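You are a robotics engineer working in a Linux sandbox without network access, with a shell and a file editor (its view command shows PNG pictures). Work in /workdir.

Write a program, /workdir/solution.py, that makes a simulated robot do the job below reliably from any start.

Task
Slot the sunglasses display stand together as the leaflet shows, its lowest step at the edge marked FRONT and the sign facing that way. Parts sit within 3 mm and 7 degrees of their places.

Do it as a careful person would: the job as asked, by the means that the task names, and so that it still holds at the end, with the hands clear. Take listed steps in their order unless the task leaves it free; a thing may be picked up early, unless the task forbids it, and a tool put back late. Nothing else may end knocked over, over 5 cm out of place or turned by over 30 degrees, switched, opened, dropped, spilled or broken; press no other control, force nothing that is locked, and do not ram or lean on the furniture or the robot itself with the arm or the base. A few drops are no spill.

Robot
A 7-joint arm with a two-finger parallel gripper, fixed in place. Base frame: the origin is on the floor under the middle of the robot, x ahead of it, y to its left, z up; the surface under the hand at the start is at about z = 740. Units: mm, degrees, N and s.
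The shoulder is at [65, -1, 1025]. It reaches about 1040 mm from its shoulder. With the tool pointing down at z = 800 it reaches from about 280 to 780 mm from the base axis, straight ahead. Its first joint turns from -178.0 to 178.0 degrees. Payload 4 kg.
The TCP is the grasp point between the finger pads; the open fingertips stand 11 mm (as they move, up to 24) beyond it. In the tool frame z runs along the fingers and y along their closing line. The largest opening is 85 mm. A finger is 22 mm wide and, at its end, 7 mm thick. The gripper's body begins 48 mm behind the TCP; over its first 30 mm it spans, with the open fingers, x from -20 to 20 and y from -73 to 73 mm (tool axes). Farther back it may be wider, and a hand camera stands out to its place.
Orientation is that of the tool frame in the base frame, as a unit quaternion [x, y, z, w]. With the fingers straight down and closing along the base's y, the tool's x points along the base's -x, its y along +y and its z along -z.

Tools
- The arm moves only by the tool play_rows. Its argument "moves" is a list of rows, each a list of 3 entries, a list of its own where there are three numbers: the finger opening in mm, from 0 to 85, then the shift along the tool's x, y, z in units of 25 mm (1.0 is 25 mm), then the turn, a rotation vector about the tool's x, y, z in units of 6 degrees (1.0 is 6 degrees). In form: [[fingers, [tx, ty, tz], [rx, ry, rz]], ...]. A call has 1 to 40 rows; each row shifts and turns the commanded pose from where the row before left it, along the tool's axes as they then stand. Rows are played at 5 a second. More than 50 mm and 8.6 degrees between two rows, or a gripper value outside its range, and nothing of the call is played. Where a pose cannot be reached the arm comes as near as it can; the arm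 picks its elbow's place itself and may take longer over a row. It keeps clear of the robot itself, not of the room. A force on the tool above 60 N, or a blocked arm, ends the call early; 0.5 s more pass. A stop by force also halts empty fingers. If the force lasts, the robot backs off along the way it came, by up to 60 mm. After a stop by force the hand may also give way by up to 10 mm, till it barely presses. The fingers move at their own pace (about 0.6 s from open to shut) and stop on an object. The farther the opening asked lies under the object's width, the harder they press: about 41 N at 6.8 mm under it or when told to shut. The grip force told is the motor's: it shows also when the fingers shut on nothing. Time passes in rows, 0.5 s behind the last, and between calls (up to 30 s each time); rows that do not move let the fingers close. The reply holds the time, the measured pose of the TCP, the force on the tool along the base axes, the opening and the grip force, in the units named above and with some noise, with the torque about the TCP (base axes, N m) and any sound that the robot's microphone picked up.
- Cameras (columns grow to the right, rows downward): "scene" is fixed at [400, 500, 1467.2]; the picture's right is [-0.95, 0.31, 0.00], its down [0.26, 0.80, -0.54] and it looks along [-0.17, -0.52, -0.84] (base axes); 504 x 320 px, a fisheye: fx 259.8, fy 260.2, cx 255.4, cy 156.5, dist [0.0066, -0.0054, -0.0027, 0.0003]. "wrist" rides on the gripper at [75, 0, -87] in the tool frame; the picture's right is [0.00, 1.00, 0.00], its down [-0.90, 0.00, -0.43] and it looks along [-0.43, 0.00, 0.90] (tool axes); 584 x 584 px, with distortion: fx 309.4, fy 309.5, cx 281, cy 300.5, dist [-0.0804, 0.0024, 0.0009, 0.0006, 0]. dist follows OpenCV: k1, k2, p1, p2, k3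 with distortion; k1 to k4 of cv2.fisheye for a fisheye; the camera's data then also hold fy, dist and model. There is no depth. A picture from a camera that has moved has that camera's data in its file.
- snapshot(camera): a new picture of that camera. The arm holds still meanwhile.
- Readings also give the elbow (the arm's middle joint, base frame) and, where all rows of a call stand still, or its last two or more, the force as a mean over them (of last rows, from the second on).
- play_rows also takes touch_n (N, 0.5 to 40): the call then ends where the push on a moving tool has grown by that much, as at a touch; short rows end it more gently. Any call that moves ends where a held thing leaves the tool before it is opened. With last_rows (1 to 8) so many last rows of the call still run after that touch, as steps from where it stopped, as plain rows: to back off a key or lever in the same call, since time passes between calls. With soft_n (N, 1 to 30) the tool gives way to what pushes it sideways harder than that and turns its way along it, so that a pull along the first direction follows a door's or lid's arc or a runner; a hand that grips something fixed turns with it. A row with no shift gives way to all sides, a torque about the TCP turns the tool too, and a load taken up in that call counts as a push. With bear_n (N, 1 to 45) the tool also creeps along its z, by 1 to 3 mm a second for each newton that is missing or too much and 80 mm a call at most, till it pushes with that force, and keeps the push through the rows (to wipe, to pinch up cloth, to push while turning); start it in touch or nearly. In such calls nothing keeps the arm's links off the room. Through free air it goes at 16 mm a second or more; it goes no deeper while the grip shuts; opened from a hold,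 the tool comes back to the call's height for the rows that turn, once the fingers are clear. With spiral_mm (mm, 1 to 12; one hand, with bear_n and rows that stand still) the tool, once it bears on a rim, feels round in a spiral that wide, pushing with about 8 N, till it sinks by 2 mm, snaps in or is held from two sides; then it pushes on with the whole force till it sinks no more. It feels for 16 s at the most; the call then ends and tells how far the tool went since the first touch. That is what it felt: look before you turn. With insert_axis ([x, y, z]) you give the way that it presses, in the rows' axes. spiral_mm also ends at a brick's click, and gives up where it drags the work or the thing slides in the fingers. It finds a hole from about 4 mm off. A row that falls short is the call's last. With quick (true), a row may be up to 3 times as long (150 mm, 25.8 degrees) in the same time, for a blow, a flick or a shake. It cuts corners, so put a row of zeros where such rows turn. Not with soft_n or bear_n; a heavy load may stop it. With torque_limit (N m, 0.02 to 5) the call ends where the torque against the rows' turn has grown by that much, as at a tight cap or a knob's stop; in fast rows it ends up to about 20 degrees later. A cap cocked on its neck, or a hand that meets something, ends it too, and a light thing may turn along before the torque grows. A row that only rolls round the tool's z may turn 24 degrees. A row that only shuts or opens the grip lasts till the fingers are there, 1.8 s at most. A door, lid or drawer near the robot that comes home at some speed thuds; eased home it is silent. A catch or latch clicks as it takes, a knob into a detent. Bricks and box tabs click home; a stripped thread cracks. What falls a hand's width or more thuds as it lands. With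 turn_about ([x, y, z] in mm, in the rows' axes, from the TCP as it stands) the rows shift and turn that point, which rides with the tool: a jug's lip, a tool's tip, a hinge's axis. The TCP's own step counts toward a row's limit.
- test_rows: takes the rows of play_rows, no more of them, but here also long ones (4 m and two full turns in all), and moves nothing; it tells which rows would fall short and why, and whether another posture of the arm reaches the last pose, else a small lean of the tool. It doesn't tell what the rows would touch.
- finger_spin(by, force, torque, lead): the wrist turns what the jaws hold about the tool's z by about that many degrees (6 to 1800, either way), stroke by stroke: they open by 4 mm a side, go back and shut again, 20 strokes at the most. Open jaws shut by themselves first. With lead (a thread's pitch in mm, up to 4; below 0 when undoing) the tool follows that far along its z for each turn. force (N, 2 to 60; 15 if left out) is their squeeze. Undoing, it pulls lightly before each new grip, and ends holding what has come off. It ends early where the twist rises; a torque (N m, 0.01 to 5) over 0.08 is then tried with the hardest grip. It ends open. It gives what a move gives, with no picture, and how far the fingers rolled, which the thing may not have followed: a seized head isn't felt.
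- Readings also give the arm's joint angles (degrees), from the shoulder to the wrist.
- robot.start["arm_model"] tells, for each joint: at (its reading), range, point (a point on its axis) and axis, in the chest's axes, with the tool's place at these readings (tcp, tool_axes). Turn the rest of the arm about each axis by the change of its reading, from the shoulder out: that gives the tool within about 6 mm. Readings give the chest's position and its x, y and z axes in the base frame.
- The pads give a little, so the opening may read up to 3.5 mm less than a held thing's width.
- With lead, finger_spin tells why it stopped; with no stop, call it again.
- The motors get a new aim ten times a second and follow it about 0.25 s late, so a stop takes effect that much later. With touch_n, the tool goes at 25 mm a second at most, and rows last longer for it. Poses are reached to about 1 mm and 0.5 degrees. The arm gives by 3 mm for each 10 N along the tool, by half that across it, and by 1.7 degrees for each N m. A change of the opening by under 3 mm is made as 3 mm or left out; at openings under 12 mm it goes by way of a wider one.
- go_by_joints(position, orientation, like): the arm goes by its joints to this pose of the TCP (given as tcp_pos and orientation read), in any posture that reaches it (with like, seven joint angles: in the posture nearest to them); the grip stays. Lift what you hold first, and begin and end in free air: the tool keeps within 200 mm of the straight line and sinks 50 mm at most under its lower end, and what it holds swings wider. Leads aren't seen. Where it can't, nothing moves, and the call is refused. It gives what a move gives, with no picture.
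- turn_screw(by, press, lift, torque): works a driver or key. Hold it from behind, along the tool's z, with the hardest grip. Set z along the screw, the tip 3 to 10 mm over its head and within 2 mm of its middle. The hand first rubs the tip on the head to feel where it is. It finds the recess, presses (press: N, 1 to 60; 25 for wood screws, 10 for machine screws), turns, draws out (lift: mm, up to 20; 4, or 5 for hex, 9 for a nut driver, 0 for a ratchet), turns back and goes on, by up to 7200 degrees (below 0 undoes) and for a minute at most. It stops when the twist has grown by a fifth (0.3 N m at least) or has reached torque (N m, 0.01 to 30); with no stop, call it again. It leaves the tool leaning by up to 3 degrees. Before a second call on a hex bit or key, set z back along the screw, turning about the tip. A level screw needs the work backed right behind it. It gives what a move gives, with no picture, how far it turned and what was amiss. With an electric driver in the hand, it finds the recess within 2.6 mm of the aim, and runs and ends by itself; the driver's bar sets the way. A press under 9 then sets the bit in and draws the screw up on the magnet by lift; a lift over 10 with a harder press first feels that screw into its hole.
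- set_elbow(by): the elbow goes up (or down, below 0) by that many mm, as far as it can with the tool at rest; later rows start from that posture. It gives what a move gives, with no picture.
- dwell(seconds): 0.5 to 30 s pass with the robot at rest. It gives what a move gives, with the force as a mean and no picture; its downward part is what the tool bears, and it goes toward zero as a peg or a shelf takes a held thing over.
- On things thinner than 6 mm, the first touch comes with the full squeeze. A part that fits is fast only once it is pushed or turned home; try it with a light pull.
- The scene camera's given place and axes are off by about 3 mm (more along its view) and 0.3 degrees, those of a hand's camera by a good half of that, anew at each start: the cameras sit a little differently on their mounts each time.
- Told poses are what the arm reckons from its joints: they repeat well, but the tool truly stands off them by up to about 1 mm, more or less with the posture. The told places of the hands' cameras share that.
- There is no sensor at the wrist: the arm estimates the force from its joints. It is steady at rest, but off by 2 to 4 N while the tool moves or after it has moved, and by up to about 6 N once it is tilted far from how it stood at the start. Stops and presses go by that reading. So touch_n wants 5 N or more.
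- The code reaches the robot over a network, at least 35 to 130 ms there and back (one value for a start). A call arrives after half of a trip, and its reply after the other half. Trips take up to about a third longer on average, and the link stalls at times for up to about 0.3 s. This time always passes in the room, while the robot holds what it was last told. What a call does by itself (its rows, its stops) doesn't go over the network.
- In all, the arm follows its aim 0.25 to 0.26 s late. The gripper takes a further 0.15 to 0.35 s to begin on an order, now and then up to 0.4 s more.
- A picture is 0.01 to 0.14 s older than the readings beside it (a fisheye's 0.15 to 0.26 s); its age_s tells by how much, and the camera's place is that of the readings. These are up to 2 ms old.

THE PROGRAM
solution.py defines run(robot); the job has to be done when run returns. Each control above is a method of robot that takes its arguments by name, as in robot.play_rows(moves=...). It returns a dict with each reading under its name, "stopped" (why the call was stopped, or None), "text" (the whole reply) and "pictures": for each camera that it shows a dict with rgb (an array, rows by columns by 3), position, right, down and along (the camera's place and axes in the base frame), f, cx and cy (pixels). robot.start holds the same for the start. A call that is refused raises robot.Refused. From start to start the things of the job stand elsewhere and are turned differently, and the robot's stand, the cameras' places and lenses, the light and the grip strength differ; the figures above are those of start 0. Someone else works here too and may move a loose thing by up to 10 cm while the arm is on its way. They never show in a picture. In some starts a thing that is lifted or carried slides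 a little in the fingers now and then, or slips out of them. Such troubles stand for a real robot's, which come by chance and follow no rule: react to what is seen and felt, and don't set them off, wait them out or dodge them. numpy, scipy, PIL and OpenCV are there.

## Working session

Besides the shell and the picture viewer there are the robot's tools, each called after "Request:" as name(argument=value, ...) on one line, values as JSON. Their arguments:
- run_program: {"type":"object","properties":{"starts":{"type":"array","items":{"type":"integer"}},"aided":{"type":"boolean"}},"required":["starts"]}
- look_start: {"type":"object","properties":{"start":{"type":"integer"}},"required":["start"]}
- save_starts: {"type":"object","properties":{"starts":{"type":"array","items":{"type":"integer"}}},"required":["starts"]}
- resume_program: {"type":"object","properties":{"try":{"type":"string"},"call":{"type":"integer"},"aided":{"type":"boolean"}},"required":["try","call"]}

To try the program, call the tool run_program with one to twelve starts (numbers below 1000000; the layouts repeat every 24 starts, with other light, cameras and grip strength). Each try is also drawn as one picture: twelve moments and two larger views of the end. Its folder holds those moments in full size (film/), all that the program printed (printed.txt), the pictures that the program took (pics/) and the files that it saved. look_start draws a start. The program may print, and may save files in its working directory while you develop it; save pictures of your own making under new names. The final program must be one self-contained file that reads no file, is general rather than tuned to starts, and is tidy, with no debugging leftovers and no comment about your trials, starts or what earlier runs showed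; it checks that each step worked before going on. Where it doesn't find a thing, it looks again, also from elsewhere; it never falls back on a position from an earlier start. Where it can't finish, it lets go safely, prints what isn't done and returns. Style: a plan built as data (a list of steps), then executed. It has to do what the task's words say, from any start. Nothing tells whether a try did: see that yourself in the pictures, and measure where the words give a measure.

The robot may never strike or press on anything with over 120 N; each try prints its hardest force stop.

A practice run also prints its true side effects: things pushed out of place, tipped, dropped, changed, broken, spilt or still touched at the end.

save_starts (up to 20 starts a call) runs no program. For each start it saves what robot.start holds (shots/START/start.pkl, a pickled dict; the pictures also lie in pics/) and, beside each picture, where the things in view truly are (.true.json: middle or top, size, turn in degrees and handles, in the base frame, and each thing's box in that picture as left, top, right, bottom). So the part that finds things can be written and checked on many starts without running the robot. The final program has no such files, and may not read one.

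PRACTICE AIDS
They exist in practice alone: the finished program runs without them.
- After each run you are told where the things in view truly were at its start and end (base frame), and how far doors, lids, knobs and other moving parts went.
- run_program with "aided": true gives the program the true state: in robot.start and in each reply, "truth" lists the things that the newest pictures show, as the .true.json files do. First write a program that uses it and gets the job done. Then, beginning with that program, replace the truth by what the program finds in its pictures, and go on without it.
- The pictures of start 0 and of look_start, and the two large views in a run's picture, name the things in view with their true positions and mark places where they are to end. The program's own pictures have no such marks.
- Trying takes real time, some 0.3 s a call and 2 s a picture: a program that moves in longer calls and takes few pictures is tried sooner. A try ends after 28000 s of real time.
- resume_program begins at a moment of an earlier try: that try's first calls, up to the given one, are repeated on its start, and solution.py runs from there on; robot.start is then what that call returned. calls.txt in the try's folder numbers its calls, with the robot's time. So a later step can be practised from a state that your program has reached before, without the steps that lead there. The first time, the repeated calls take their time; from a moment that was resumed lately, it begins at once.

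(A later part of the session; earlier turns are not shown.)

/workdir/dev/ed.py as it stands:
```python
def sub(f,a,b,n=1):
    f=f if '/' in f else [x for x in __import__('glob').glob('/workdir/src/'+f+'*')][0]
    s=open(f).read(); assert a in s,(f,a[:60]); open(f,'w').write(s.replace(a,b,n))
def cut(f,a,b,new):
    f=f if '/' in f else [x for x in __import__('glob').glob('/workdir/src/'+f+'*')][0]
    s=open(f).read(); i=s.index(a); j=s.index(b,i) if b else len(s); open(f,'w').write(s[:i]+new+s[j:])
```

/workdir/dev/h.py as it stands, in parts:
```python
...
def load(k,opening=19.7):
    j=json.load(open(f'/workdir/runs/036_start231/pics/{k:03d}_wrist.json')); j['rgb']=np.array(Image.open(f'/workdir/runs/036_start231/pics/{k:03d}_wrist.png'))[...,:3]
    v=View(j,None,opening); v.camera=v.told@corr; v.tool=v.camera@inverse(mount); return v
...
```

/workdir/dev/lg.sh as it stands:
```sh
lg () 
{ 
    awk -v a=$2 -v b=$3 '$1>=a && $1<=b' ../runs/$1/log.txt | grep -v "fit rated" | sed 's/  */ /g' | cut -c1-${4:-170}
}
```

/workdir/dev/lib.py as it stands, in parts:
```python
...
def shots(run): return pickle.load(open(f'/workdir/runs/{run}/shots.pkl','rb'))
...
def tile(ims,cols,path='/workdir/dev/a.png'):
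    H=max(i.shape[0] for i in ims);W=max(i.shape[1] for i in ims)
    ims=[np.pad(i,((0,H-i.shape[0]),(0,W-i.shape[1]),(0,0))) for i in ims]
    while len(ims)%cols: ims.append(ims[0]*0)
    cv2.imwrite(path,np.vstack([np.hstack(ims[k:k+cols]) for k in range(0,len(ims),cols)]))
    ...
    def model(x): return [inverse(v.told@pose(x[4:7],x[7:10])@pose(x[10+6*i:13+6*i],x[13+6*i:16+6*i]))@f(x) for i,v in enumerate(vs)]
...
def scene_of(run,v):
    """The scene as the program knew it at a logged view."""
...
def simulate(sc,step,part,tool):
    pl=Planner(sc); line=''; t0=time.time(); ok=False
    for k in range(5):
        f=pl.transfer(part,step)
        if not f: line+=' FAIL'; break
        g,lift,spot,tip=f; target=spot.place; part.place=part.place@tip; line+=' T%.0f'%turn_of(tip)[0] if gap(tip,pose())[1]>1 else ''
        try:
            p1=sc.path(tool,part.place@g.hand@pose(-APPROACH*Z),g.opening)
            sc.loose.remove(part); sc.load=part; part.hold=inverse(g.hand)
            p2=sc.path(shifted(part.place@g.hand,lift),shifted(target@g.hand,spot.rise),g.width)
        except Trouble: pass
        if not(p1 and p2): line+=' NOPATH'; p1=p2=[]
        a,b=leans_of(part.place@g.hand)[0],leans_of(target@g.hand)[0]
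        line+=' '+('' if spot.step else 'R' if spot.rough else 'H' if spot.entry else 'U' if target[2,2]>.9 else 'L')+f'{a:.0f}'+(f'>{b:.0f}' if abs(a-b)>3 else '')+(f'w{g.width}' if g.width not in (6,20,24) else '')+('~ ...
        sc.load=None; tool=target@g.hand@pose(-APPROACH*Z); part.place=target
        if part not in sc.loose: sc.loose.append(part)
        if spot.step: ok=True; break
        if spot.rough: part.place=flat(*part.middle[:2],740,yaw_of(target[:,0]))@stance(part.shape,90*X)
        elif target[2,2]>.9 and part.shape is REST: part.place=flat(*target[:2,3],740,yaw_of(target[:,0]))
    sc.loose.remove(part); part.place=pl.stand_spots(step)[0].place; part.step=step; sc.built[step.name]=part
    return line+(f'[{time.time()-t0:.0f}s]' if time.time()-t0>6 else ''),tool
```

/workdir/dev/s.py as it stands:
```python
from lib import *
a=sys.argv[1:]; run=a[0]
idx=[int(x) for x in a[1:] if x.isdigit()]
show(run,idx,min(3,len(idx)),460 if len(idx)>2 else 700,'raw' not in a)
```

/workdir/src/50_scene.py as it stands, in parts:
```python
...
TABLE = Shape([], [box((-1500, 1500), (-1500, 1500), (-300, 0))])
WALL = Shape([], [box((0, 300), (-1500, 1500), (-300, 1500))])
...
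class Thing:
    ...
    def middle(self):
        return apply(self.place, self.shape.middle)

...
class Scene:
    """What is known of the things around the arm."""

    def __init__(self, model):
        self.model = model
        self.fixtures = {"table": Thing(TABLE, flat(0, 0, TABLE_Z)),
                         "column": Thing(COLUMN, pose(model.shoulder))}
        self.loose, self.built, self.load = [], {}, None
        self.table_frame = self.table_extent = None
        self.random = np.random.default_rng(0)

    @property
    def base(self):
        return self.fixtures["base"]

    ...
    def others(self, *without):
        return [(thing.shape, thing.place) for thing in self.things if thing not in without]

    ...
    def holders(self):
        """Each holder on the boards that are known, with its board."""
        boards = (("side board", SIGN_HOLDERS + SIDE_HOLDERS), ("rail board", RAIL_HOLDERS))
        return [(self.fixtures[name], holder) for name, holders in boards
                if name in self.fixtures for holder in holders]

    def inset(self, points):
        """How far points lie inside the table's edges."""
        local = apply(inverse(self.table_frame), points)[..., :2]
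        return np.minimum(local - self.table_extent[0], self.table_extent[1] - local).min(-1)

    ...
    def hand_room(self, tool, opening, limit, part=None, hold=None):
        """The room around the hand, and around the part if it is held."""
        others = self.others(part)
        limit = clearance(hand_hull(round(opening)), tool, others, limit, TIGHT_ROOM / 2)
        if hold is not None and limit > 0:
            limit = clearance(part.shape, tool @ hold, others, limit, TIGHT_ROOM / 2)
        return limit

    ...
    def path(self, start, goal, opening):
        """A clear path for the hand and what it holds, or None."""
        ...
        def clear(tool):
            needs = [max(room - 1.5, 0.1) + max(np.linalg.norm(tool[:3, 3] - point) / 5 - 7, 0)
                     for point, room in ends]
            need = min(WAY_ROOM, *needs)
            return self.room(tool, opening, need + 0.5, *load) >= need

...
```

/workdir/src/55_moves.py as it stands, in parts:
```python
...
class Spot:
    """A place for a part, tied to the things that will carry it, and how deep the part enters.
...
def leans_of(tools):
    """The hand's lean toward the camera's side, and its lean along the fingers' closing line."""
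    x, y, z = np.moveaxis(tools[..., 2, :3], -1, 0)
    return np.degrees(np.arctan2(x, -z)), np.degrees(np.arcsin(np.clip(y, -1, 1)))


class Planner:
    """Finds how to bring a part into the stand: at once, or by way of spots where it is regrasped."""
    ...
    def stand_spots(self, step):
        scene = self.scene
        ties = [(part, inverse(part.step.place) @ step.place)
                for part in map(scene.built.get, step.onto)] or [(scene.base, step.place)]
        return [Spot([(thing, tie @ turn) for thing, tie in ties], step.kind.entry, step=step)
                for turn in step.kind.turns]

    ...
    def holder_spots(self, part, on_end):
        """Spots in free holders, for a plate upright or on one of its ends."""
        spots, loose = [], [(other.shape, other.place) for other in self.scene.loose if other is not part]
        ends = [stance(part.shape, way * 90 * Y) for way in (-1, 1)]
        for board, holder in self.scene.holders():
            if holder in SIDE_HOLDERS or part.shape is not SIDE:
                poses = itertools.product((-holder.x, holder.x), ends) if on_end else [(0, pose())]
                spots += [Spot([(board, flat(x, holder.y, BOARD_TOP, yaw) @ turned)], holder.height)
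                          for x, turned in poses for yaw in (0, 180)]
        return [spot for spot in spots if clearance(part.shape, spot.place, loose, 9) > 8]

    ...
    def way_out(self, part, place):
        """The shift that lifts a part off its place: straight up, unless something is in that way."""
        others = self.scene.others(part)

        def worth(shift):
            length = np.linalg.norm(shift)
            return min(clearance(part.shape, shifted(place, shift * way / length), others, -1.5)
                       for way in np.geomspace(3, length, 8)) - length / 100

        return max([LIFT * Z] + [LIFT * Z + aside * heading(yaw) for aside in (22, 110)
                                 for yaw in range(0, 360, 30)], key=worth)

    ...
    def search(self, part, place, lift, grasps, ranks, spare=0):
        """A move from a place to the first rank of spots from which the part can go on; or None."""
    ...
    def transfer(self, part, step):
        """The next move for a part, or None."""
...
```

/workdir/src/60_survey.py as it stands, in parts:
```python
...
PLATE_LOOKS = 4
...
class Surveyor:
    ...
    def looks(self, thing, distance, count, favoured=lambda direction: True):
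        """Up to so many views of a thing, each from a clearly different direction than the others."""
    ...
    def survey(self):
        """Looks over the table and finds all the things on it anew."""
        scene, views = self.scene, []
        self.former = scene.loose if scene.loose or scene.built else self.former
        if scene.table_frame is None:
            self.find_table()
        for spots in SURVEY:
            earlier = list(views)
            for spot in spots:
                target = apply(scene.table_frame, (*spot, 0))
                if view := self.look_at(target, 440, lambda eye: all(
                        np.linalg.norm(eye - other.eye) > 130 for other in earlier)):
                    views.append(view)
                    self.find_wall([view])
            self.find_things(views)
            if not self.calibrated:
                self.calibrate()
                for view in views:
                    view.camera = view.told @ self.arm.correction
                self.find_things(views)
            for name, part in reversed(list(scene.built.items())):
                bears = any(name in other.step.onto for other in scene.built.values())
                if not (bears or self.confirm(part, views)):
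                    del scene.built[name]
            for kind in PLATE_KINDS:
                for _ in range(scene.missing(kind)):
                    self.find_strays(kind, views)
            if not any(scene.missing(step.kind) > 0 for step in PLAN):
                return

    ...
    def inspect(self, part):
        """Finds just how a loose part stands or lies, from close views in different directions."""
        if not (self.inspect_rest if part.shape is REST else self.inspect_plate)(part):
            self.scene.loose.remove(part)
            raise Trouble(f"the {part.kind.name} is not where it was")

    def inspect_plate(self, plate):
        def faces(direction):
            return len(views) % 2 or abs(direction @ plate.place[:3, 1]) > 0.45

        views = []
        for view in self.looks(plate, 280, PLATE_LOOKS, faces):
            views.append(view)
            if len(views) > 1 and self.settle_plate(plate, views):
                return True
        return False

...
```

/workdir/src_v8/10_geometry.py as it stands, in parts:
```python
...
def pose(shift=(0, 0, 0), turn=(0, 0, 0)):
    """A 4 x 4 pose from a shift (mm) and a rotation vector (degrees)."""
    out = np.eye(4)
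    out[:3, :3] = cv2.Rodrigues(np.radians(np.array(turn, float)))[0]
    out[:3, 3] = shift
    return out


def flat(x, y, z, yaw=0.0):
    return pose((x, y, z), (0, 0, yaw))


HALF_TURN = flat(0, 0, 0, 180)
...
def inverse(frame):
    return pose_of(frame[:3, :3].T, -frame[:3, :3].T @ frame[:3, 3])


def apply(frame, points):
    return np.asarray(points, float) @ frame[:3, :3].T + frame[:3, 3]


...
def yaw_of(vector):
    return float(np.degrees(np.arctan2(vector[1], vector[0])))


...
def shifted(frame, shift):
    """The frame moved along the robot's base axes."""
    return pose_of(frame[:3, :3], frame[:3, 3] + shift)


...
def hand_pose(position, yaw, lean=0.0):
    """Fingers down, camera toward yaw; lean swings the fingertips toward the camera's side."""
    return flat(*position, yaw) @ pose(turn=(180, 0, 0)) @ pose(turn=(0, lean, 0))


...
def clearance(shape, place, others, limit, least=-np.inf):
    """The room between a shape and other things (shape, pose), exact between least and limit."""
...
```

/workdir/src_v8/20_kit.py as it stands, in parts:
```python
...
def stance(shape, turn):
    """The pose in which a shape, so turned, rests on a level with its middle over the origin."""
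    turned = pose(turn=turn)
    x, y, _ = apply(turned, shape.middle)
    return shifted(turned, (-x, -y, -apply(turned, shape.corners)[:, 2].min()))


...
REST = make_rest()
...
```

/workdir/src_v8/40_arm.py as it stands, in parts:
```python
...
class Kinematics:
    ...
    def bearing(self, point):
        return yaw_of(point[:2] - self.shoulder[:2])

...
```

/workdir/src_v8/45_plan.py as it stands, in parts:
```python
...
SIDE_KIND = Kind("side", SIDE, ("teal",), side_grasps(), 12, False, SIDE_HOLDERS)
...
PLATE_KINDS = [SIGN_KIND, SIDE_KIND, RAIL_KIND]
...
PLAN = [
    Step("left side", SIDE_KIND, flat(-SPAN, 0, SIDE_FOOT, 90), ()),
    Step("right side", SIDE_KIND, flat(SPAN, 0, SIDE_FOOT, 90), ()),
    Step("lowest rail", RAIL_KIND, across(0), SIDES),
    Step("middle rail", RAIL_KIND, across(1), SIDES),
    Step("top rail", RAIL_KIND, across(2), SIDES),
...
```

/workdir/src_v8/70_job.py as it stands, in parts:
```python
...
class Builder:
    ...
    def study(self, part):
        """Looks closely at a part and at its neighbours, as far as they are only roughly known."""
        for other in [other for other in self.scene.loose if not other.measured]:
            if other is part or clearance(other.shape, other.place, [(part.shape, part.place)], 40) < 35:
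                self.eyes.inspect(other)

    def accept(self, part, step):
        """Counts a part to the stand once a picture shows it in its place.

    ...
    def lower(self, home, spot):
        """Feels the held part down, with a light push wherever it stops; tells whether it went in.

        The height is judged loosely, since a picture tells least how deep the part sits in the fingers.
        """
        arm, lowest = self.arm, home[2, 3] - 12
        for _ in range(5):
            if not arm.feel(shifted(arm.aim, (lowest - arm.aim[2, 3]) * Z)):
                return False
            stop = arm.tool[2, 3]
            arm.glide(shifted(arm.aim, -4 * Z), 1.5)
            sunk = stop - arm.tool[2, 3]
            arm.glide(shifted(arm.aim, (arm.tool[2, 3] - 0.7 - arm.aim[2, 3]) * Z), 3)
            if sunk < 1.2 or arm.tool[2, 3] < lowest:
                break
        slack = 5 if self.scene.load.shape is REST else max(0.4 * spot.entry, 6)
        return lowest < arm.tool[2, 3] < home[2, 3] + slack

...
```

```bash
cd /workdir/dev; . lg.sh; lg 043_start253 919 1010 200 | grep -v "text mean"; grep -v "swing follow\|fit \|text\|went\|grip \|slow\|NO SWING" ../runs/043_start253/log.txt | awk '$1>1010' | sed 's/  */ /g' | cut -c1-200 | grep -v "look#" | head -70
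```

```text
 924.7 went 2 [ 382. 531. 1000.] q [ 53. 48. -16. 44. 12. 90. -109.] w 5.9
 924.7 look#75 aim_at<put<carry
 924.7 fit hold [-0.03 -0. 0.01 -0.02 0.05 0.16] 54 0.85 0.36
 924.7 fit hold [0.9 0. 0.22 0.01 0.49 0.15] 54 0.87 0.87
 924.7 fit hold [1.5 0.01 3.33 0.02 3.23 0.14] 56 0.93 0.93
 924.7 hold [1.27 0.01 3.34] [0.02 3.23 0.14]
 924.7 fit measure_spot BASE 9 [-0.45 0.39 0. 0. 0. -0.34] 1131 0.83 0.79 ok
 924.7 fit measure_spot SIDE 1 [ 0.13 -0.54 0. 0. 0. 0. ] 136 0.88 0.87 ok
 924.7 fit measure_spot SIDE 1 [-0.17 -0.06 0. 0. 0. 0. ] 154 0.85 0.62 ok
 926.2 went 1 [ 380. 531. 1003.] q [ 50. 47. -20. 45. 11. 88. -110.] w 5.9
 926.2 look#76 aim_at<put<carry
 926.2 fit hold [ 0.08 -0.2 -0.01 -0.22 0.12 -0.1 ] 56 0.91 0.89
 926.2 hold [ 0.07 -0.22 -0.02] [-0.23 0.12 -0.09]
 926.2 fit measure_spot BASE 9 [-0.14 -0.15 0. 0. 0. -0.07] 1148 0.82 0.71 ok
 926.2 fit measure_spot SIDE 1 [ 0.01 -0.17 0. 0. 0. 0. ] 143 0.86 0.73 ok
 926.2 fit measure_spot SIDE 1 [ 0.05 -0.22 0. 0. 0. 0. ] 153 0.71 0.61 ok
 929.0 play glide<feel<put 4 z 988.1 aim 988.3 F [0.5, 0.3, -0.4] w 5.9 37.8 []
 932.7 text stopped in row 15: the force on the tool changed by as much as was asked; the commanded pose now lies on the row's line, as far along as the tool got
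 932.7 play glide<feel<lower 24 stopped in row 15: the force on the tool changed by as much as was ask z 964.8 aim 941.3 F [-0.2, 0.6, 0.2] w 5.9 38.7 []
 933.9 play glide<lower<put 3 z 964.8 aim 960.8 F [-1.0, 0.1, 5.4] w 5.9 38.5 []
 934.9 play glide<lower<put 2 z 964.8 aim 964.1 F [-0.4, 0.7, 2.3] w 5.9 38.4 []
 934.9 lower True above home 11.5
 936.1 grip 18 -> 17.9 0.0
 939.3 look#77 accept<put<carry
 939.3 fit shows_home BASE 10 [-0.04 0.35 0. 0. 0. 0.14] 1385 0.8 0.74 ok
 939.3 fit shows_home SIGN 1 [-0.27 0.13 1.26 -0.7 0.15 0.11] 194 0.91 0.36 ok
 939.3 NOT shown home sign 1
 946.0 swing follow [0.4 0.3] [ 89. 18. -1. 107. 56. 42. -93.] 
 946.0 went 1 [ 230. 512. 1014.] q [ 89. 18. -1. 107. 56. 42. -93.] w 17.9
 946.0 look#78 look_at<looks<confirm
 946.0 fit shows_home BASE 10 [-0.17 -0.44 0. 0. 0. -0.03] 1312 0.73 0.67 ok
 946.0 fit shows_home SIGN 1 [-3. 2.33 1.25 -3.92 -0.55 -0.5 ] 236 0.58 0.36 BAD
 946.0 NOT shown home sign 1
 948.2 swing follow [0.3 0.2] [ 87. 18. -1. 105. 46. 42. -83.] 
 949.6 swing follow [0.4 0.2] [ 84. 17. -1. 102. 35. 44. -71.] 
 955.3 text out of reach, approached as far as the arm can: row 1
 956.2 text out of reach, approached as far as the arm can: row 1
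 959.6 text out of reach, approached as far as the arm can: row 1
 959.6 went 2 [ 360. 375. 1010.] q [ 14. 23. -15. 104. -47. 58. 110.] w 17.9
 959.6 look#79 look_at<looks<confirm
 959.6 fit shows_home BASE 10 [ 0.62 -0.28 0. 0. 0. 0.16] 1326 0.7 0.63 ok
 959.6 fit shows_home SIGN 1 [-4.1 2.09 2.42 -3.7 0.45 0.35] 229 0.59 0.44 BAD
 959.6 NOT shown home sign 1
 959.6 TROUBLE accept<put<carry<advance the sign does not sit in its place
 961.3 grip 30 -> 30.0 0.1
 964.9 went 1 [ 123. 602. 1071.] q [76. 31. -7. 62. -3. 73. 26.] w 30.0
 964.9 look#80 look_at<survey<carry_out
 968.4 went 1 [ 313. 407. 1073.] q [59. 13. 4. 89. -4. 64. 12.] w 30.0
 968.4 look#81 look_at<survey<carry_out
 971.0 went 1 [ 468. 195. 1077.] q [41. 11. 21. 91. -7. 67. 15.] w 30.0
 971.0 look#82 look_at<survey<carry_out
 971.0 fit find_base BASE 9 [-0.23 0.38 0. 0. 0. 0.07] 2560 0.75 0.71 ok
 971.0 fit find_fixtures LEAFLET 1 [ 1.23 -0.04 0. 0. 0. 0.08] 168 0.81 0.5 ok
 971.0 fit find_fixtures SIDE_BOARD 1 [-1.91 -1.34 0. 0. 0. 1.43] 603 0.71 0.67 ok
 971.0 fit find_fixtures RAIL_BOARD 1 [ 2.3 0.01 0. 0. 0. -0.65] 755 0.72 0.61 ok
 971.0 fit spot_in_holder SIGN 1 [-0.27 -2.24 0. 0.14 0. -0.11] 218 0.13 0.13 BAD
 971.0 fit shows_home BASE 9 [ 0. -0.01 0. 0. 0. 0.01] 2552 0.75 0.71 ok
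 971.0 fit shows_home REST 1 [-0.26 0.1 0.25 0.61 0.54 0.01] 77 0.9 0.89 ok
 971.0 fit shows_home BASE 9 [ 0. 0. 0. 0. 0. -0.] 2554 0.75 0.71 ok
 971.0 fit shows_home REST 1 [ 0.45 -0.17 -0.26 -1.19 0.46 0.32] 143 0.82 0.77 ok
 971.0 fit shows_home BASE 9 [-0. -0. 0. 0. 0. 0.] 2553 0.75 0.71 ok
 971.0 fit shows_home REST 1 [ 0.62 -0.64 0.33 0.14 -0.23 0.17] 145 0.87 0.79 ok
 971.0 plate_places sign 3 [1.2, 1.2, 1.15] [384.7 531.7 928. ] [-0.05 -0.01 1. ]
 971.0 slow plate_places 4.3
 985.6 swing follow [0.2 0.1] [ 50. 5. 2. 109. -29. 41. 53.] 
 985.6 went 1 [ 292. 415. 1057.] q [ 50. 5. 2. 109. -29. 41. 53.] w 30.0
 985.6 look#83 look_at<looks<inspect_plate
 987.2 swing follow [0.5 0.2] [ 54. 7. 2. 103. -21. 45. 40.] 
 989.0 went 1 [ 297. 533. 1105.] q [ 68. 39. 7. 39. -4. 100. -1.] w 30.0
 989.0 look#84 look_at<looks<inspect_plate
 989.0 plate_places sign 2 [1.14, 1.12, 1.11] [366.2 530.5 791.1] [0. 0.17 0.99]
 989.0 slow plate_places 3.2
 989.0 settle sign False [366.2 530.5 791.1] up [0. 0.17 0.99]
 989.0 slow settle_plate 3.2
 995.1 NOT REACHED follow<travel<look_at [3.3 0.4] [433.3 496.8 971. ] [436.25 495.25 970.83] [54.8 51.1 3.5 40.6 -1.1 92.1 25.8] [53.66 51.41 0. 40. 1.8 92.54 24.49] chest axes: [[1.0, 0.0, 0.0003], 
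 995.1 went 1 [433. 497. 971.] q [55. 51. 4. 41. -1. 92. 26.] w 32.8
 995.1 unwinding [55. 51. 4. 41. -1. 92. 26.]
 996.2 text stopped: the held thing left the tool; the commanded pose is now the measured one
 996.2 TROUBLE swing<unwind<travel<look_at a move was the held thing left the tool; the commanded pose is now the measured one
 997.0 grip 30 -> 28.8 0.3
1001.8 went 1 [ 94. 626. 1079.] q [84. 37. -4. 49. 1. 83. 6.] w 31.1
1001.8 look#85 look_at<survey<carry_out
1005.7 went 1 [ 292. 384. 1063.] q [ 64. 6. 7. 101. -3. 54. 5.] w 31.1
1005.7 look#86 look_at<survey<carry_out
1009.3 text out of reach, approached as far as the arm can: row 1
1010.2 NOT shown home blue nose rest 3
1010.2 STICKS OUT blue nose rest 86
1010.2 NOT shown home yellow nose rest 3
1010.2 STICKS OUT yellow nose rest 86
1010.2 NOT shown home top rail 3
1024.2 NOT shown home top rail 1
1042.4 NOT shown home top rail 1
1042.4 NOT shown home middle rail 3
1046.2 NOT shown home middle rail 1
1074.4 NOT shown home middle rail 1
1074.4 plate_places sign 3 [0.96, 0.87, 0.84] [380.6 540.4 920.6] [-0.15 0.18 0.97]
1106.1 plate_places sign 2 [0.97, 0.94, 0.91] [379.4 541.8 921.6] [-0.08 0.22 0.97]
1106.1 settle sign False [379.4 541.8 921.6] up [-0.08 0.22 0.97]
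1111.9 plate_places sign 3 [1.06, 0.93, 0.03] [380.8 539.9 923.7] [-0. 0.22 0.98]
1111.9 settle sign False [380.8 539.9 923.7] up [-0. 0.22 0.98]
1121.9 plate_places sign 4 [0.99, 0.85, 0.81] [380.7 539.9 922.9] [0. 0.22 0.98]
1121.9 settle sign False [380.7 539.9 922.9] up [0. 0.22 0.98]
1132.4 plate_places sign 2 [1.12, 0.83, 0.8] [540.2 498.6 840.4] [-0.71 0.62 0.35]
1132.4 settle sign False [540.2 498.6 840.4] up [-0.71 0.62 0.35]
1150.6 plate_places sign 3 [0.81, 0.79, 0.72] [569.9 573.5 777.5] [-0. -0.06 1. ]
1150.6 settle sign False [540.2 498.6 840.4] up [-0.71 0.62 0.35]
1157.5 plate_places sign 4 [0.62, 0.6, 0.6] [560.7 579.2 771.8] [-0.01 0.07 -1. ]
1157.5 settle sign False [540.2 498.6 840.4] up [-0.71 0.62 0.35]
1157.5 plate_places rail 3 [1.26, 1.14, 1.12] [349.2 440.5 871.7] [-0.98 -0.18 -0.11]
1172.4 plate_places rail 2 [1.38, 1.19, 0.79] [325.4 473.2 824. ] [-0.01 -0.01 1. ]
1172.4 settle rail True [325.4 473.2 824. ] up [-0.01 -0.01 1. ]
1182.2 plate_places rail 2 [0.75, 0.72, 0.72] [362.3 512.1 771.2] [0. 0.13 0.99]
1182.2 settle rail False [334.9 477.2 776.9] up [-0.02 -0.12 -0.99]
1205.2 plate_places rail 3 [0.65, 0.65, 0.64] [361.2 512. 777.4] [-0.06 0.13 0.99]
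1205.2 settle rail False [334.9 477.2 776.9] up [-0.02 -0.12 -0.99]
1214.3 plate_places rail 4 [1.07, 1.07, 0.78] [357.4 505.3 862.1] [-0. -0.01 1. ]
1214.3 settle rail False [357.4 505.3 862.1] up [-0. -0.01 1. ]
1214.3 plate_places rail 3 [0.91, 0.9, 0.81] [366.5 468.4 919.5] [ 0.96 -0.29 -0. ]
1237.9 plate_places rail 2 [1.4, 1.39, 1.25] [356.6 504.7 862.5] [ 0. -0.02 1. ]
1237.9 settle rail True [356.6 504.7 862.5] up [ 0. -0.02 1. ]
1257.3 plate_places sign 7 [1.07, 1.06, 1.0] [376.1 533.3 924. ] [0. 0. 1.]
1292.1 plate_places sign 2 [1.26, 1.26, 1.25] [380.7 528.8 922.6] [0. 0.01 1. ]
1292.1 settle sign False [380.7 528.8 922.6] up [0. 0.01 1. ]
1300.9 plate_places sign 3 [1.23, 1.23, 1.23] [381. 528.7 923. ] [-0. 0.02 1. ]
1300.9 settle sign True [381. 528.7 923. ] up [-0. 0.02 1. ]
1300.9 plate_places rail 7 [0.79, 0.79, 0.74] [330.8 466.8 830.8] [-0.17 0.13 -0.98]
1326.7 plate_places rail 2 [1.25, 1.22, 1.07] [358.4 505.2 861.6] [ 0. -0.08 -1. ]
1326.7 settle rail False [358.4 505.2 861.6] up [ 0. -0.08 -1. ]
1340.7 plate_places rail 3 [1.36, 1.33, 1.3] [357.2 504.8 861.9] [-0. -0.01 1. ]
1340.7 settle rail True [357.2 504.8 861.9] up [-0. -0.01 1. ]
1340.7 plate_places rail 7 [0.79, 0.74, 0.7] [327.5 467.3 814.1] [-0.2 -0.11 0.97]
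1365.5 plate_places rail 2 [1.38, 1.14, 1.05] [325.8 473.9 823.6] [-0.01 -0.02 1. ]
1365.5 settle rail True [325.8 473.9 823.6] up [-0.01 -0.02 1. ]
1365.5 survey [('base', [336.0, 484.0], -45), ('wall', [754.0, 61.0], -45), ('leaflet', [529.0, 596.0], -29), ('side board', [65.0, 752.0], -41), ('rail board', [537.0, 282.0], -52)] [('yellow nose re
1411.1 settle yellow nose rest False [278. 564. 768.9] up [-1. 0. 0.]
1419.2 settle yellow nose rest False [278. 564. 768.9] up [-1. 0. 0.]
1419.2 TROUBLE inspect<study<advance<carry_out the yellow nose rest is not where it was
1441.4 plate_places sign 3 [1.34, 1.34, 1.34] [382.2 527.6 923.3] [-0.01 0. 1. ]
1465.5 plate_places sign 2 [1.68, 1.68, 1.68] [381. 528.9 922.2] [0. 0.01 1. ]
1465.5 settle sign True [381. 528.9 922.2] up [0. 0.01 1. ]
1465.5 plate_places rail 3 [1.27, 1.27, 1.21] [356.9 504.5 863.6] [-0.02 -0. 1. ]
1490.0 plate_places rail 2 [1.59, 1.58, 1.58] [356.8 504.6 863. ] [-0. -0.04 1. ]
1490.0 settle rail True [356.8 504.6 863. ] up [-0. -0.04 1. ]
1490.0 plate_places rail 3 [1.19, 1.19, 1.18] [325.7 473.5 825.6] [-0. -0.04 1. ]
1516.6 plate_places rail 2 [1.58, 1.58, 1.57] [325.5 473.6 824.8] [0.01 0.02 1. ]
1516.6 settle rail True [325.5 473.6 824.8] up [0.01 0.02 1. ]
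1516.6 survey [('base', [334.0, 483.0], -45), ('wall', [754.0, 61.0], -45), ('leaflet', [529.0, 596.0], -29), ('side board', [66.0, 753.0], -41), ('rail board', [538.0, 283.0], -52)] [('yellow nose re
1592.8 settle yellow nose rest True [313.1 541.5 767.7] up [0. 1. 0.]
1592.8 DONE middle rail
1592.8 DONE top rail
1592.8 no transfer yellow nose rest
1592.8 TROUBLE advance<carry_out<run<run there is no way to take the yellow nose rest
1607.1 plate_places sign 3 [1.52, 1.51, 1.51] [382. 528.1 921.3] [-0.01 -0. 1. ]
1638.2 plate_places sign 2 [1.62, 1.62, 1.62] [381.8 528.6 922.3] [-0. 0.02 1. ]
1638.2 settle sign True [381.8 528.6 922.3] up [-0. 0.02 1. ]
```

View /workdir/runs/043_start253/film.png

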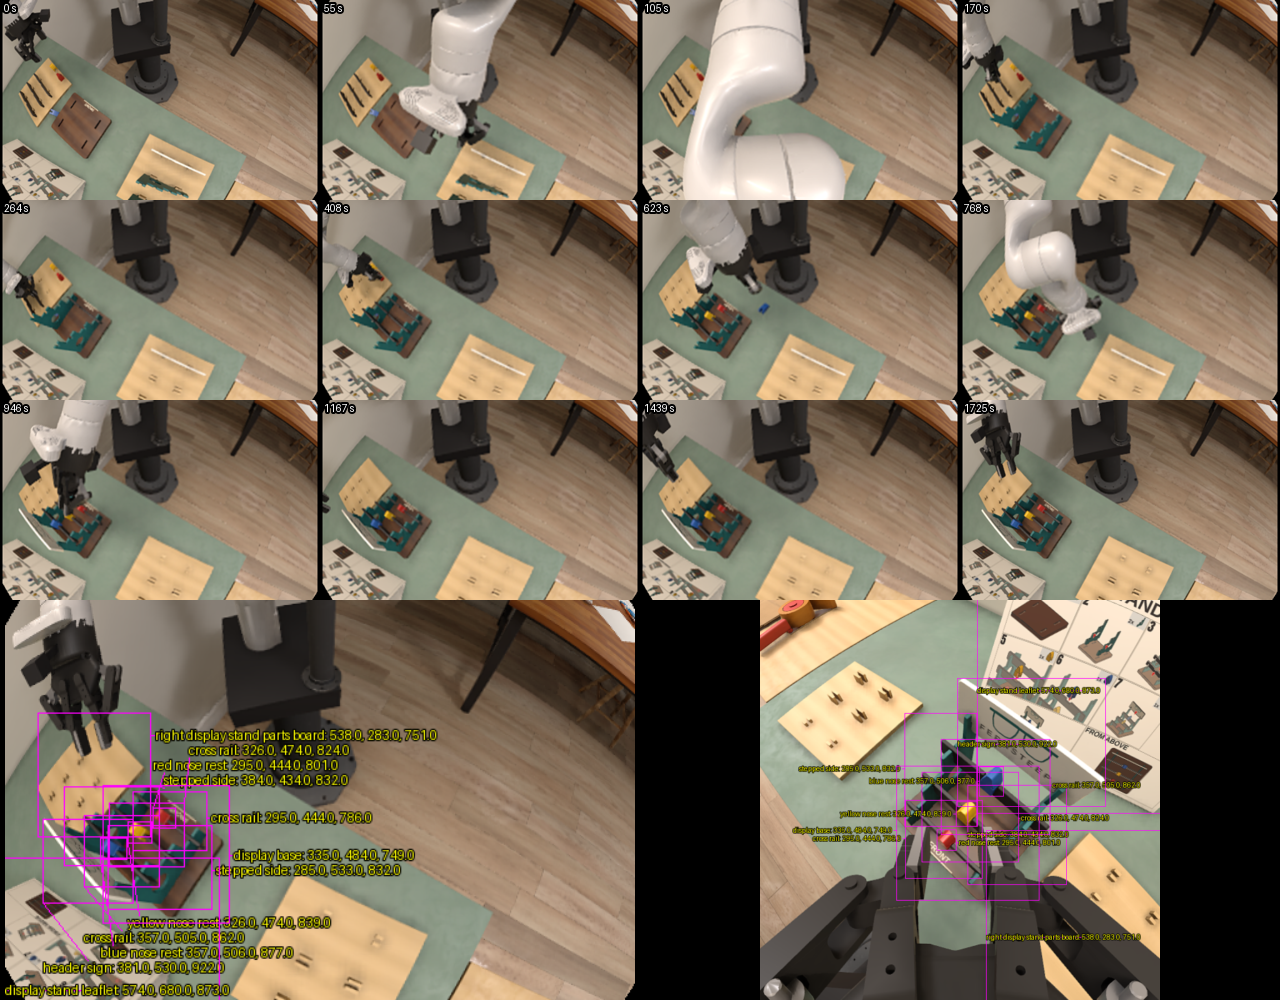

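```bash
cd /workdir/dev; python3 s.py 043_start253 76 77 78 83 84 86; python3 - <<'E'
import glob,re
res={}
for f in sorted(glob.glob('/workdir/runs/0[34]*/log.txt')):
    if int(f.split('/')[-2][:3])<30 or f.split('/')[-2].startswith('040'): continue
    kind=None; L=open(f).read().split('\n')
    for i,l in enumerate(L):
        m=re.search(r'transfer (.*?) lean.* to (\w+) ',l)
        if m: kind=(m[1].split()[-1],m[2])
        m=re.search(r'lower (\w+) above home (\S+)',l)
        if m and kind[1]=='stand':
            out='retry' if m[1]=='False' else next(('ok' if 'DONE' in x else 'BAD' for x in L[i:] if 'DONE' in x or 'TROUBLE' in x),'?')
            res.setdefault((kind[0],out),[]).append(float(m[2]))
for k,v in sorted(res.items()):
    v=sorted(v); print(k,len(v),v if len(v)<25 else (v[:4],v[len(v)//2],v[-10:]))
E
```

```text
('rail', 'ok') 180 ([-2.9, -2.3, -2.1, -2.0], 0.2, [1.1, 1.2, 1.2, 1.3, 1.5, 1.5, 2.4, 2.9, 10.7, 11.2])
('rail', 'retry') 7 [6.4, 13.8, 13.8, 14.8, 15.0, 15.6, 15.8]
('rest', 'ok') 175 ([-3.0, -1.6, -1.1, -0.5], 0.6, [2.5, 2.5, 2.6, 2.7, 2.7, 2.7, 2.8, 2.8, 2.8, 3.4])
('side', 'BAD') 15 [-1.5, -0.2, -0.1, 0.1, 0.1, 0.4, 0.6, 1.0, 1.3, 1.5, 1.6, 1.6, 1.6, 1.8, 1.9]
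('side', 'ok') 122 ([-0.4, -0.4, -0.3, -0.3], 1.3, [2.5, 2.7, 2.8, 2.9, 3.0, 3.0, 3.2, 4.3, 5.4, 5.8])
('side', 'retry') 18 [10.2, 10.5, 10.9, 11.0, 11.4, 11.5, 11.5, 11.8, 12.0, 12.2, 12.4, 12.5, 12.6, 12.7, 12.9, 13.0, 13.4, 13.8]
('sign', 'BAD') 3 [-0.3, 1.3, 11.5]
('sign', 'ok') 56 ([-3.2, -2.6, -2.4, -1.8], -0.4, [0.8, 0.8, 0.9, 1.0, 1.1, 1.1, 2.2, 3.3, 5.3, 7.2])
('sign', 'retry') 22 [10.2, 13.9, 14.2, 14.4, 14.5, 14.5, 14.6, 14.6, 14.7, 14.8, 15.6, 16.4, 16.4, 16.4, 16.5, 16.5, 16.5, 22.2, 22.2, 22.7, 25.3, 28.4]
```

View /workdir/dev/a.png

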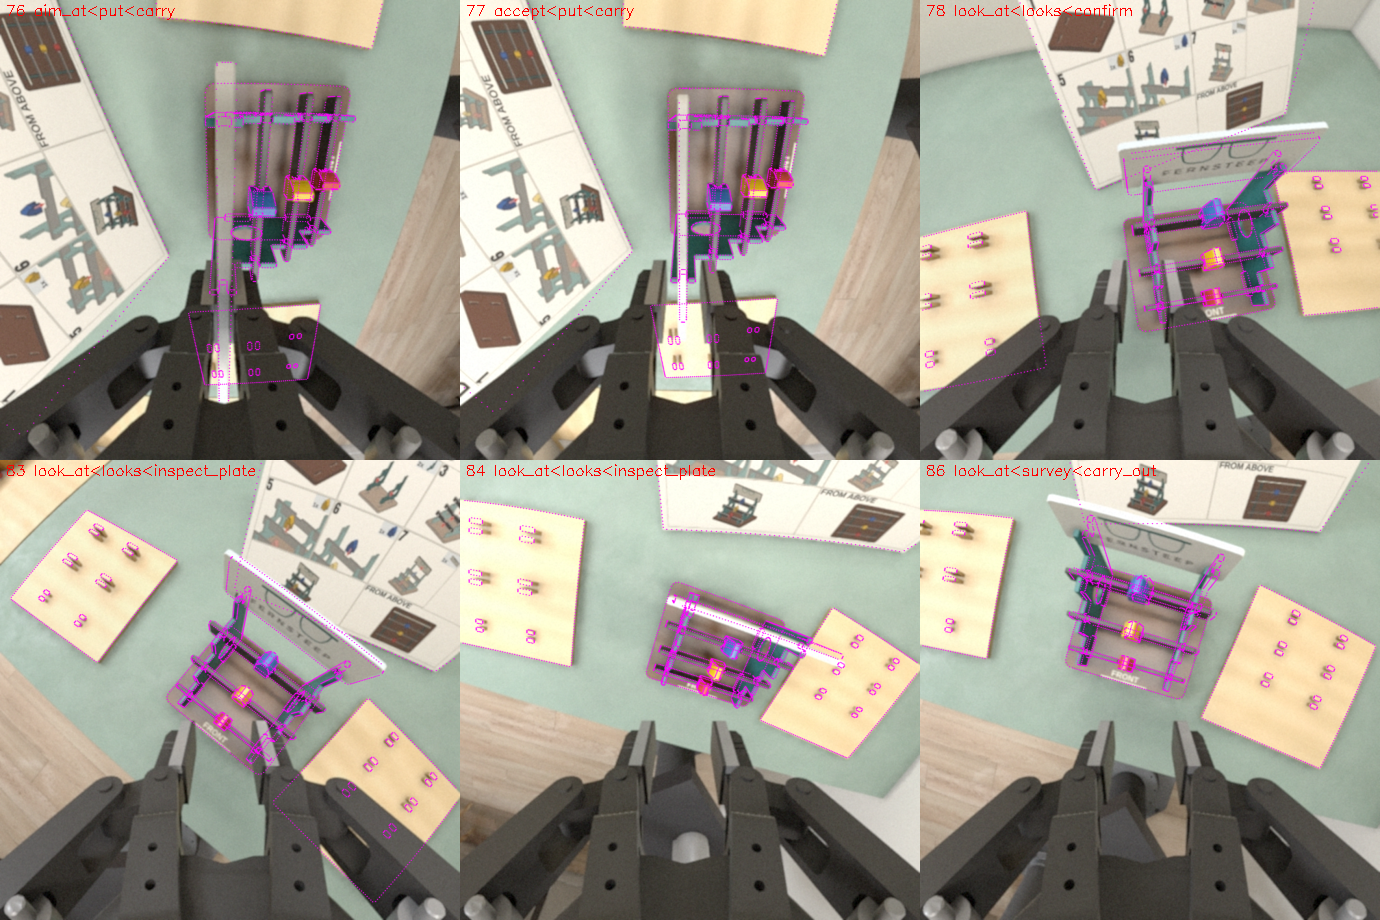

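```bash
cd /workdir/dev; cat > falltest2.py <<'E'
from lib import *
from multiprocessing import Pool
import os
def layouts():
    if os.path.exists('layouts.pkl'): return pickle.load(open('layouts.pkl','rb'))
    out={}
    for d in sorted(glob.glob('/workdir/runs/*/shots.pkl'),reverse=True):
        run=d.split('/')[-2]; n=int(run.split('start')[-1])%24
        if n in out: continue
        S=shots(run); s=[s for s in S if s['tag'].startswith('reach_for')]
        if s and 'extent' in s[0] and sum(l for *_,l in s[0]['things'])==9: out[n]=(run,{k:s[0][k] for k in ('things','extent')})
        if len(out)==24: break
    pickle.dump(out,open('layouts.pkl','wb')); return out
LAY=layouts()
class V: pass
def scene(n):
    v=V(); v.extra=LAY[n][1]; return scene_of(LAY[n][0],v)
def one(job):
    k,n,seed=job; r=np.random.default_rng([k,n,seed]); sc=scene(n); pl=Planner(sc)
    key=lambda p:np.linalg.norm(p.middle-sc.base.middle)
    for step in PLAN[:k]:
        p=min([p for p in sc.loose if p.kind is step.kind],key=key); sc.loose.remove(p)
        p.place=pl.stand_spots(step)[0].place; p.step=step; sc.built[step.name]=p
    step=PLAN[k]; part=min([p for p in sc.loose if p.kind is step.kind],key=key); oth=sc.others(part)
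    a,b=part.middle,apply(sc.base.place@step.place,part.shape.middle)
    while 1:
        pt=a+(b-a)*r.random()+r.normal(0,50,3); pt[2]=740
        place=flat(*pt,r.uniform(0,360))@stance(part.shape,(90 if seed%2 else -90)*X)
        for h in (0,12,18,22,34):
            c=clearance(part.shape,shifted(place,h*Z),oth,5)
            if c>-.1: break
        if -.1<c<.1 and sc.inset(pt)>30: break
    part.place=shifted(place,h*Z)
    l,_=simulate(sc,step,part,hand_pose(sc.base.place[:3,3]+(0,0,300),sc.model.bearing(sc.base.place[:3,3])))
    return f'{n}.{seed}h{h}:{l}'
if __name__=='__main__':
  print(len(LAY))
  with Pool(2) as P:
    for k in map(int,sys.argv[2:]):
        R=P.map(one,[(k,n,s) for n in sorted(LAY) for s in range(int(sys.argv[1]))],1)
        bad=[x for x in R if 'FAIL' in x or 'NOPATH' in x or x.count(' R')>1]
        print(PLAN[k].name,len(R),'moves',np.bincount([len(x.split())-1 for x in R]),'bad',len(bad),' | '.join(bad),flush=True)
E
time python3 falltest2.py 2 0 1
```

```text
24
left side 48 moves [ 0 17 15 11  0  5] bad 7 2.0h18: FAIL | 3.1h18: R15w54 R15w54 R-0w54 R0w54 R-0w54 | 5.1h18: R10w68 R30w68 R30w68 R30w68 R30w68 | 10.1h18: R-0w68 R0w68 R-0w68 R0w68 R-0w68[9s] | 11.0h34: R-0w54 FAIL | 19.1h18: R10w54 R10w54 R10w54 R10w54 R10w54[6s] | 20.1h34: R15w54 R15w54 R15w68 R15w68 R15w68
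right side 48 moves [ 0 10 29  5  2  2] bad 6 0.0h18: FAIL | 0.1h34: R0w54 R0w54 R0w54 R-0w54 R0w54 | 3.0h34: R10w54 R0w54 H-45>45w68 40w68 | 9.0h34: R15w68 FAIL | 14.0h18: R15w54 FAIL | 20.1h34: R20w68 R15w68 R15w68 R15w68 R15w68
real	1m55.222s
user	3m33.298s
sys	0m1.463s
```

```bash
cd /workdir/dev; cat > e_a.py <<'E'
from ed import *
# slots of the base as holders
sub('55','''        """Spots in free holders, for a plate upright or on one of its ends."""
        spots, loose = [], [(other.shape, other.place) for other in self.scene.loose if other is not part]
        ends = [stance(part.shape, way * 90 * Y) for way in (-1, 1)]
        for board, holder in self.scene.holders():
''','''        """Spots in free holders, for a plate upright or on one of its ends; a side may use the base's slots."""
        scene = self.scene
        loose = [(other.shape, other.place) for other in scene.loose if other is not part]
        ends = [stance(part.shape, way * 90 * Y) for way in (-1, 1)]
        spots = [Spot([(scene.base, step.place @ turn)], step.kind.entry)
                 for step in PLAN if step.kind is part.kind is SIDE_KIND and step.name not in scene.built
                 for turn in (pose(), HALF_TURN)]
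        for board, holder in scene.holders():
''')
# straight out of a slot
sub('55','''        others = self.scene.others(part)

        def worth(shift):''','''        # What a standing plate seems to reach into is the slot that holds it.
        others = [other for other in self.scene.others(part)
                  if not part.stands or clearance(part.shape, place, [other], 0) > -1]

        def worth(shift):''')
sub('70','slack = 5 if self.scene.load.shape is REST else max(0.4 * spot.entry, 6)','slack = 5 if self.scene.load.shape is REST else min(0.6 * spot.entry, 8)')
# ghosts
sub('50','''    """What is known of the things around the arm."""
''','''    """What is known of the things around the arm.

    Ghosts are places where a plate may be while it is being looked for; the hand keeps clear of them.
    """
''')
sub('50','self.loose, self.built, self.load = [], {}, None','self.loose, self.built, self.load, self.ghosts = [], {}, None, []')
sub('50','''        others = self.others(part)
        limit = clearance(hand_hull''','''        others = self.others(part) + self.ghosts
        limit = clearance(hand_hull''')
sub('60','''        self.former = scene.loose if scene.loose or scene.built else self.former
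''','''        self.former = scene.loose if scene.loose or scene.built else self.former
        scene.ghosts += [(part.shape, part.place) for part in scene.things if part.kind in PLATE_KINDS]
''')
sub('60','''        views = []
        for view in self.looks(plate, 280, PLATE_LOOKS, faces):''','''        views = []
        self.scene.ghosts.append((plate.shape, plate.place))
        for view in self.looks(plate, 280, PLATE_LOOKS, faces):''')
sub('70','''                self.eyes.inspect(other)

''','''                self.eyes.inspect(other)
        self.scene.ghosts.clear()

''')
E
python3 e_a.py; time python3 falltest2.py 2 0 1
```

```text
24
left side 48 moves [ 0 17 18 10  2  1] bad 5 2.0h18: FAIL | 3.1h18: R15w54 R15w54 H-45>45w68 25[7s] | 11.0h34: R-0w54 FAIL | 19.1h18: R15w54 R5w68 H-40>50w68 20 | 20.1h34: R15w54 R15w54 R15w68 R15w68 R15w68
right side 48 moves [ 0 10 30  4  2  2] bad 5 0.0h18: FAIL | 0.1h34: R0w54 R0w54 R0w54 R-0w54 R0w54 | 3.0h34: R10w54 R-0w54 H-45>45w68 25w68 | 14.0h18: R0w54(14) FAIL | 20.1h34: R20w68 R15w68 R15w68 R15w68 R15w68
real	1m42.899s
user	3m17.192s
sys	0m0.171s
```

```bash
cd /workdir/dev; python3 - <<'E'
s=open('lib.py').read()
a="if spot.rough: part.place=flat(*part.middle[:2],740,yaw_of(target[:,0]))@stance(part.shape,90*X)"
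assert a in s
s=s.replace(a,"if spot.rough: part.place=flat(*part.middle[:2],740,yaw_of(target[:,0]))@stance(part.shape,(90 if target[2,1]>0 else -90)*X)")
open('lib.py','w').write(s)
E
cat > f4.py <<'E'
from falltest2 import *
import falltest2
def setup(k,n,seed):
    box=[]
    def fake(sc,step,part,tool): box.extend((sc,step,part)); return '',None
    old=falltest2.simulate; falltest2.simulate=fake; one((k,n,seed)); falltest2.simulate=old; return box
def plot(sc,extra=[]):
    im=np.full((620,1250,3),255,'u1'); T=inverse(sc.table_frame)
    px=lambda p:(apply(T,p)[...,:2]*(1,-1)+(620,340)).astype(np.int32)
    for t in sc.things:
        if t.shape in (TABLE,WALL): continue
        for s in t.shape.solids: cv2.polylines(im,[cv2.convexHull(px(apply(t.place,s)))],True,(255,0,0) if t in sc.loose else (0,0,0))
    for shape,place in extra:
        for s in shape.solids: cv2.polylines(im,[cv2.convexHull(px(apply(place,s)))],True,(0,0,255))
    (a,b),(c,d)=sc.table_extent; cv2.rectangle(im,(int(a+620),int(340-d)),(int(c+620),int(340-b)),(0,160,0))
    return cv2.resize(im,None,fx=.6,fy=.6,interpolation=cv2.INTER_AREA)
if __name__=='__main__':
    ims=[]
    for job in sys.argv[1:]:
        k,n,seed=map(int,job.split('.')); sc,step,part=setup(k,n,seed); p0=part.place; pl=Planner(sc); ex=[]; im=None
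        for _ in range(3):
            f=pl.transfer(part,step)
            print(job,part.place[2,1].round(),f and (f.spot.rough,f.spot.entry,f.grasp.width,np.round(leans_of(part.place@f.grasp.hand)),f.lift))
            if not f or f.spot.step: break
            part.place=shifted(f.spot.place,-12*Z*f.spot.rough); ex.append((part.shape,part.place))
        part.place=p0; ims.append(plot(sc,ex))
    tile(ims,2)
E
python3 f4.py 0.2.0 0.11.0 0.20.1 1.0.0 1.0.1 1.14.0 1.20.1
```

```text
0.2.0 -1.0 None
0.11.0 -1.0 (True, 0.0, 54, array([-0.,  0.]), array([ 0.,  0., 32.]))
0.11.0 -1.0 (True, 0.0, 54, array([10.,  0.]), array([ 0.,  0., 32.]))
0.11.0 -1.0 (True, 0.0, 54, array([15.,  0.]), array([ 0.,  0., 32.]))
0.20.1 1.0 (True, 0.0, 54, array([15.,  0.]), array([ 0.,  0., 32.]))
0.20.1 1.0 (True, 0.0, 54, array([15., -0.]), array([ 0.,  0., 32.]))
0.20.1 1.0 (True, 0.0, 68, array([15.,  0.]), array([ 0.,  0., 32.]))
1.0.0 -1.0 None
1.0.1 1.0 (True, 0.0, 54, array([0., 0.]), array([ 0.,  0., 32.]))
1.0.1 1.0 (True, 0.0, 54, array([-0.,  0.]), array([ 0.,  0., 32.]))
1.0.1 1.0 (True, 0.0, 54, array([0., 0.]), array([ 0.,  0., 32.]))
1.14.0 -1.0 (True, 0.0, 54, array([0., 0.]), array([ 0.,  0., 32.]))
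1.14.0 -1.0 (True, 0.0, 54, array([0., 0.]), array([ 0.,  0., 32.]))
1.14.0 -1.0 (True, 0.0, 54, array([0., 0.]), array([ 0.,  0., 32.]))
1.20.1 1.0 (True, 0.0, 68, array([20.,  0.]), array([ 0.,  0., 32.]))
1.20.1 1.0 (True, 0.0, 68, array([15.,  0.]), array([ 0.,  0., 32.]))
1.20.1 1.0 (True, 0.0, 68, array([15.,  0.]), array([ 0.,  0., 32.]))
```

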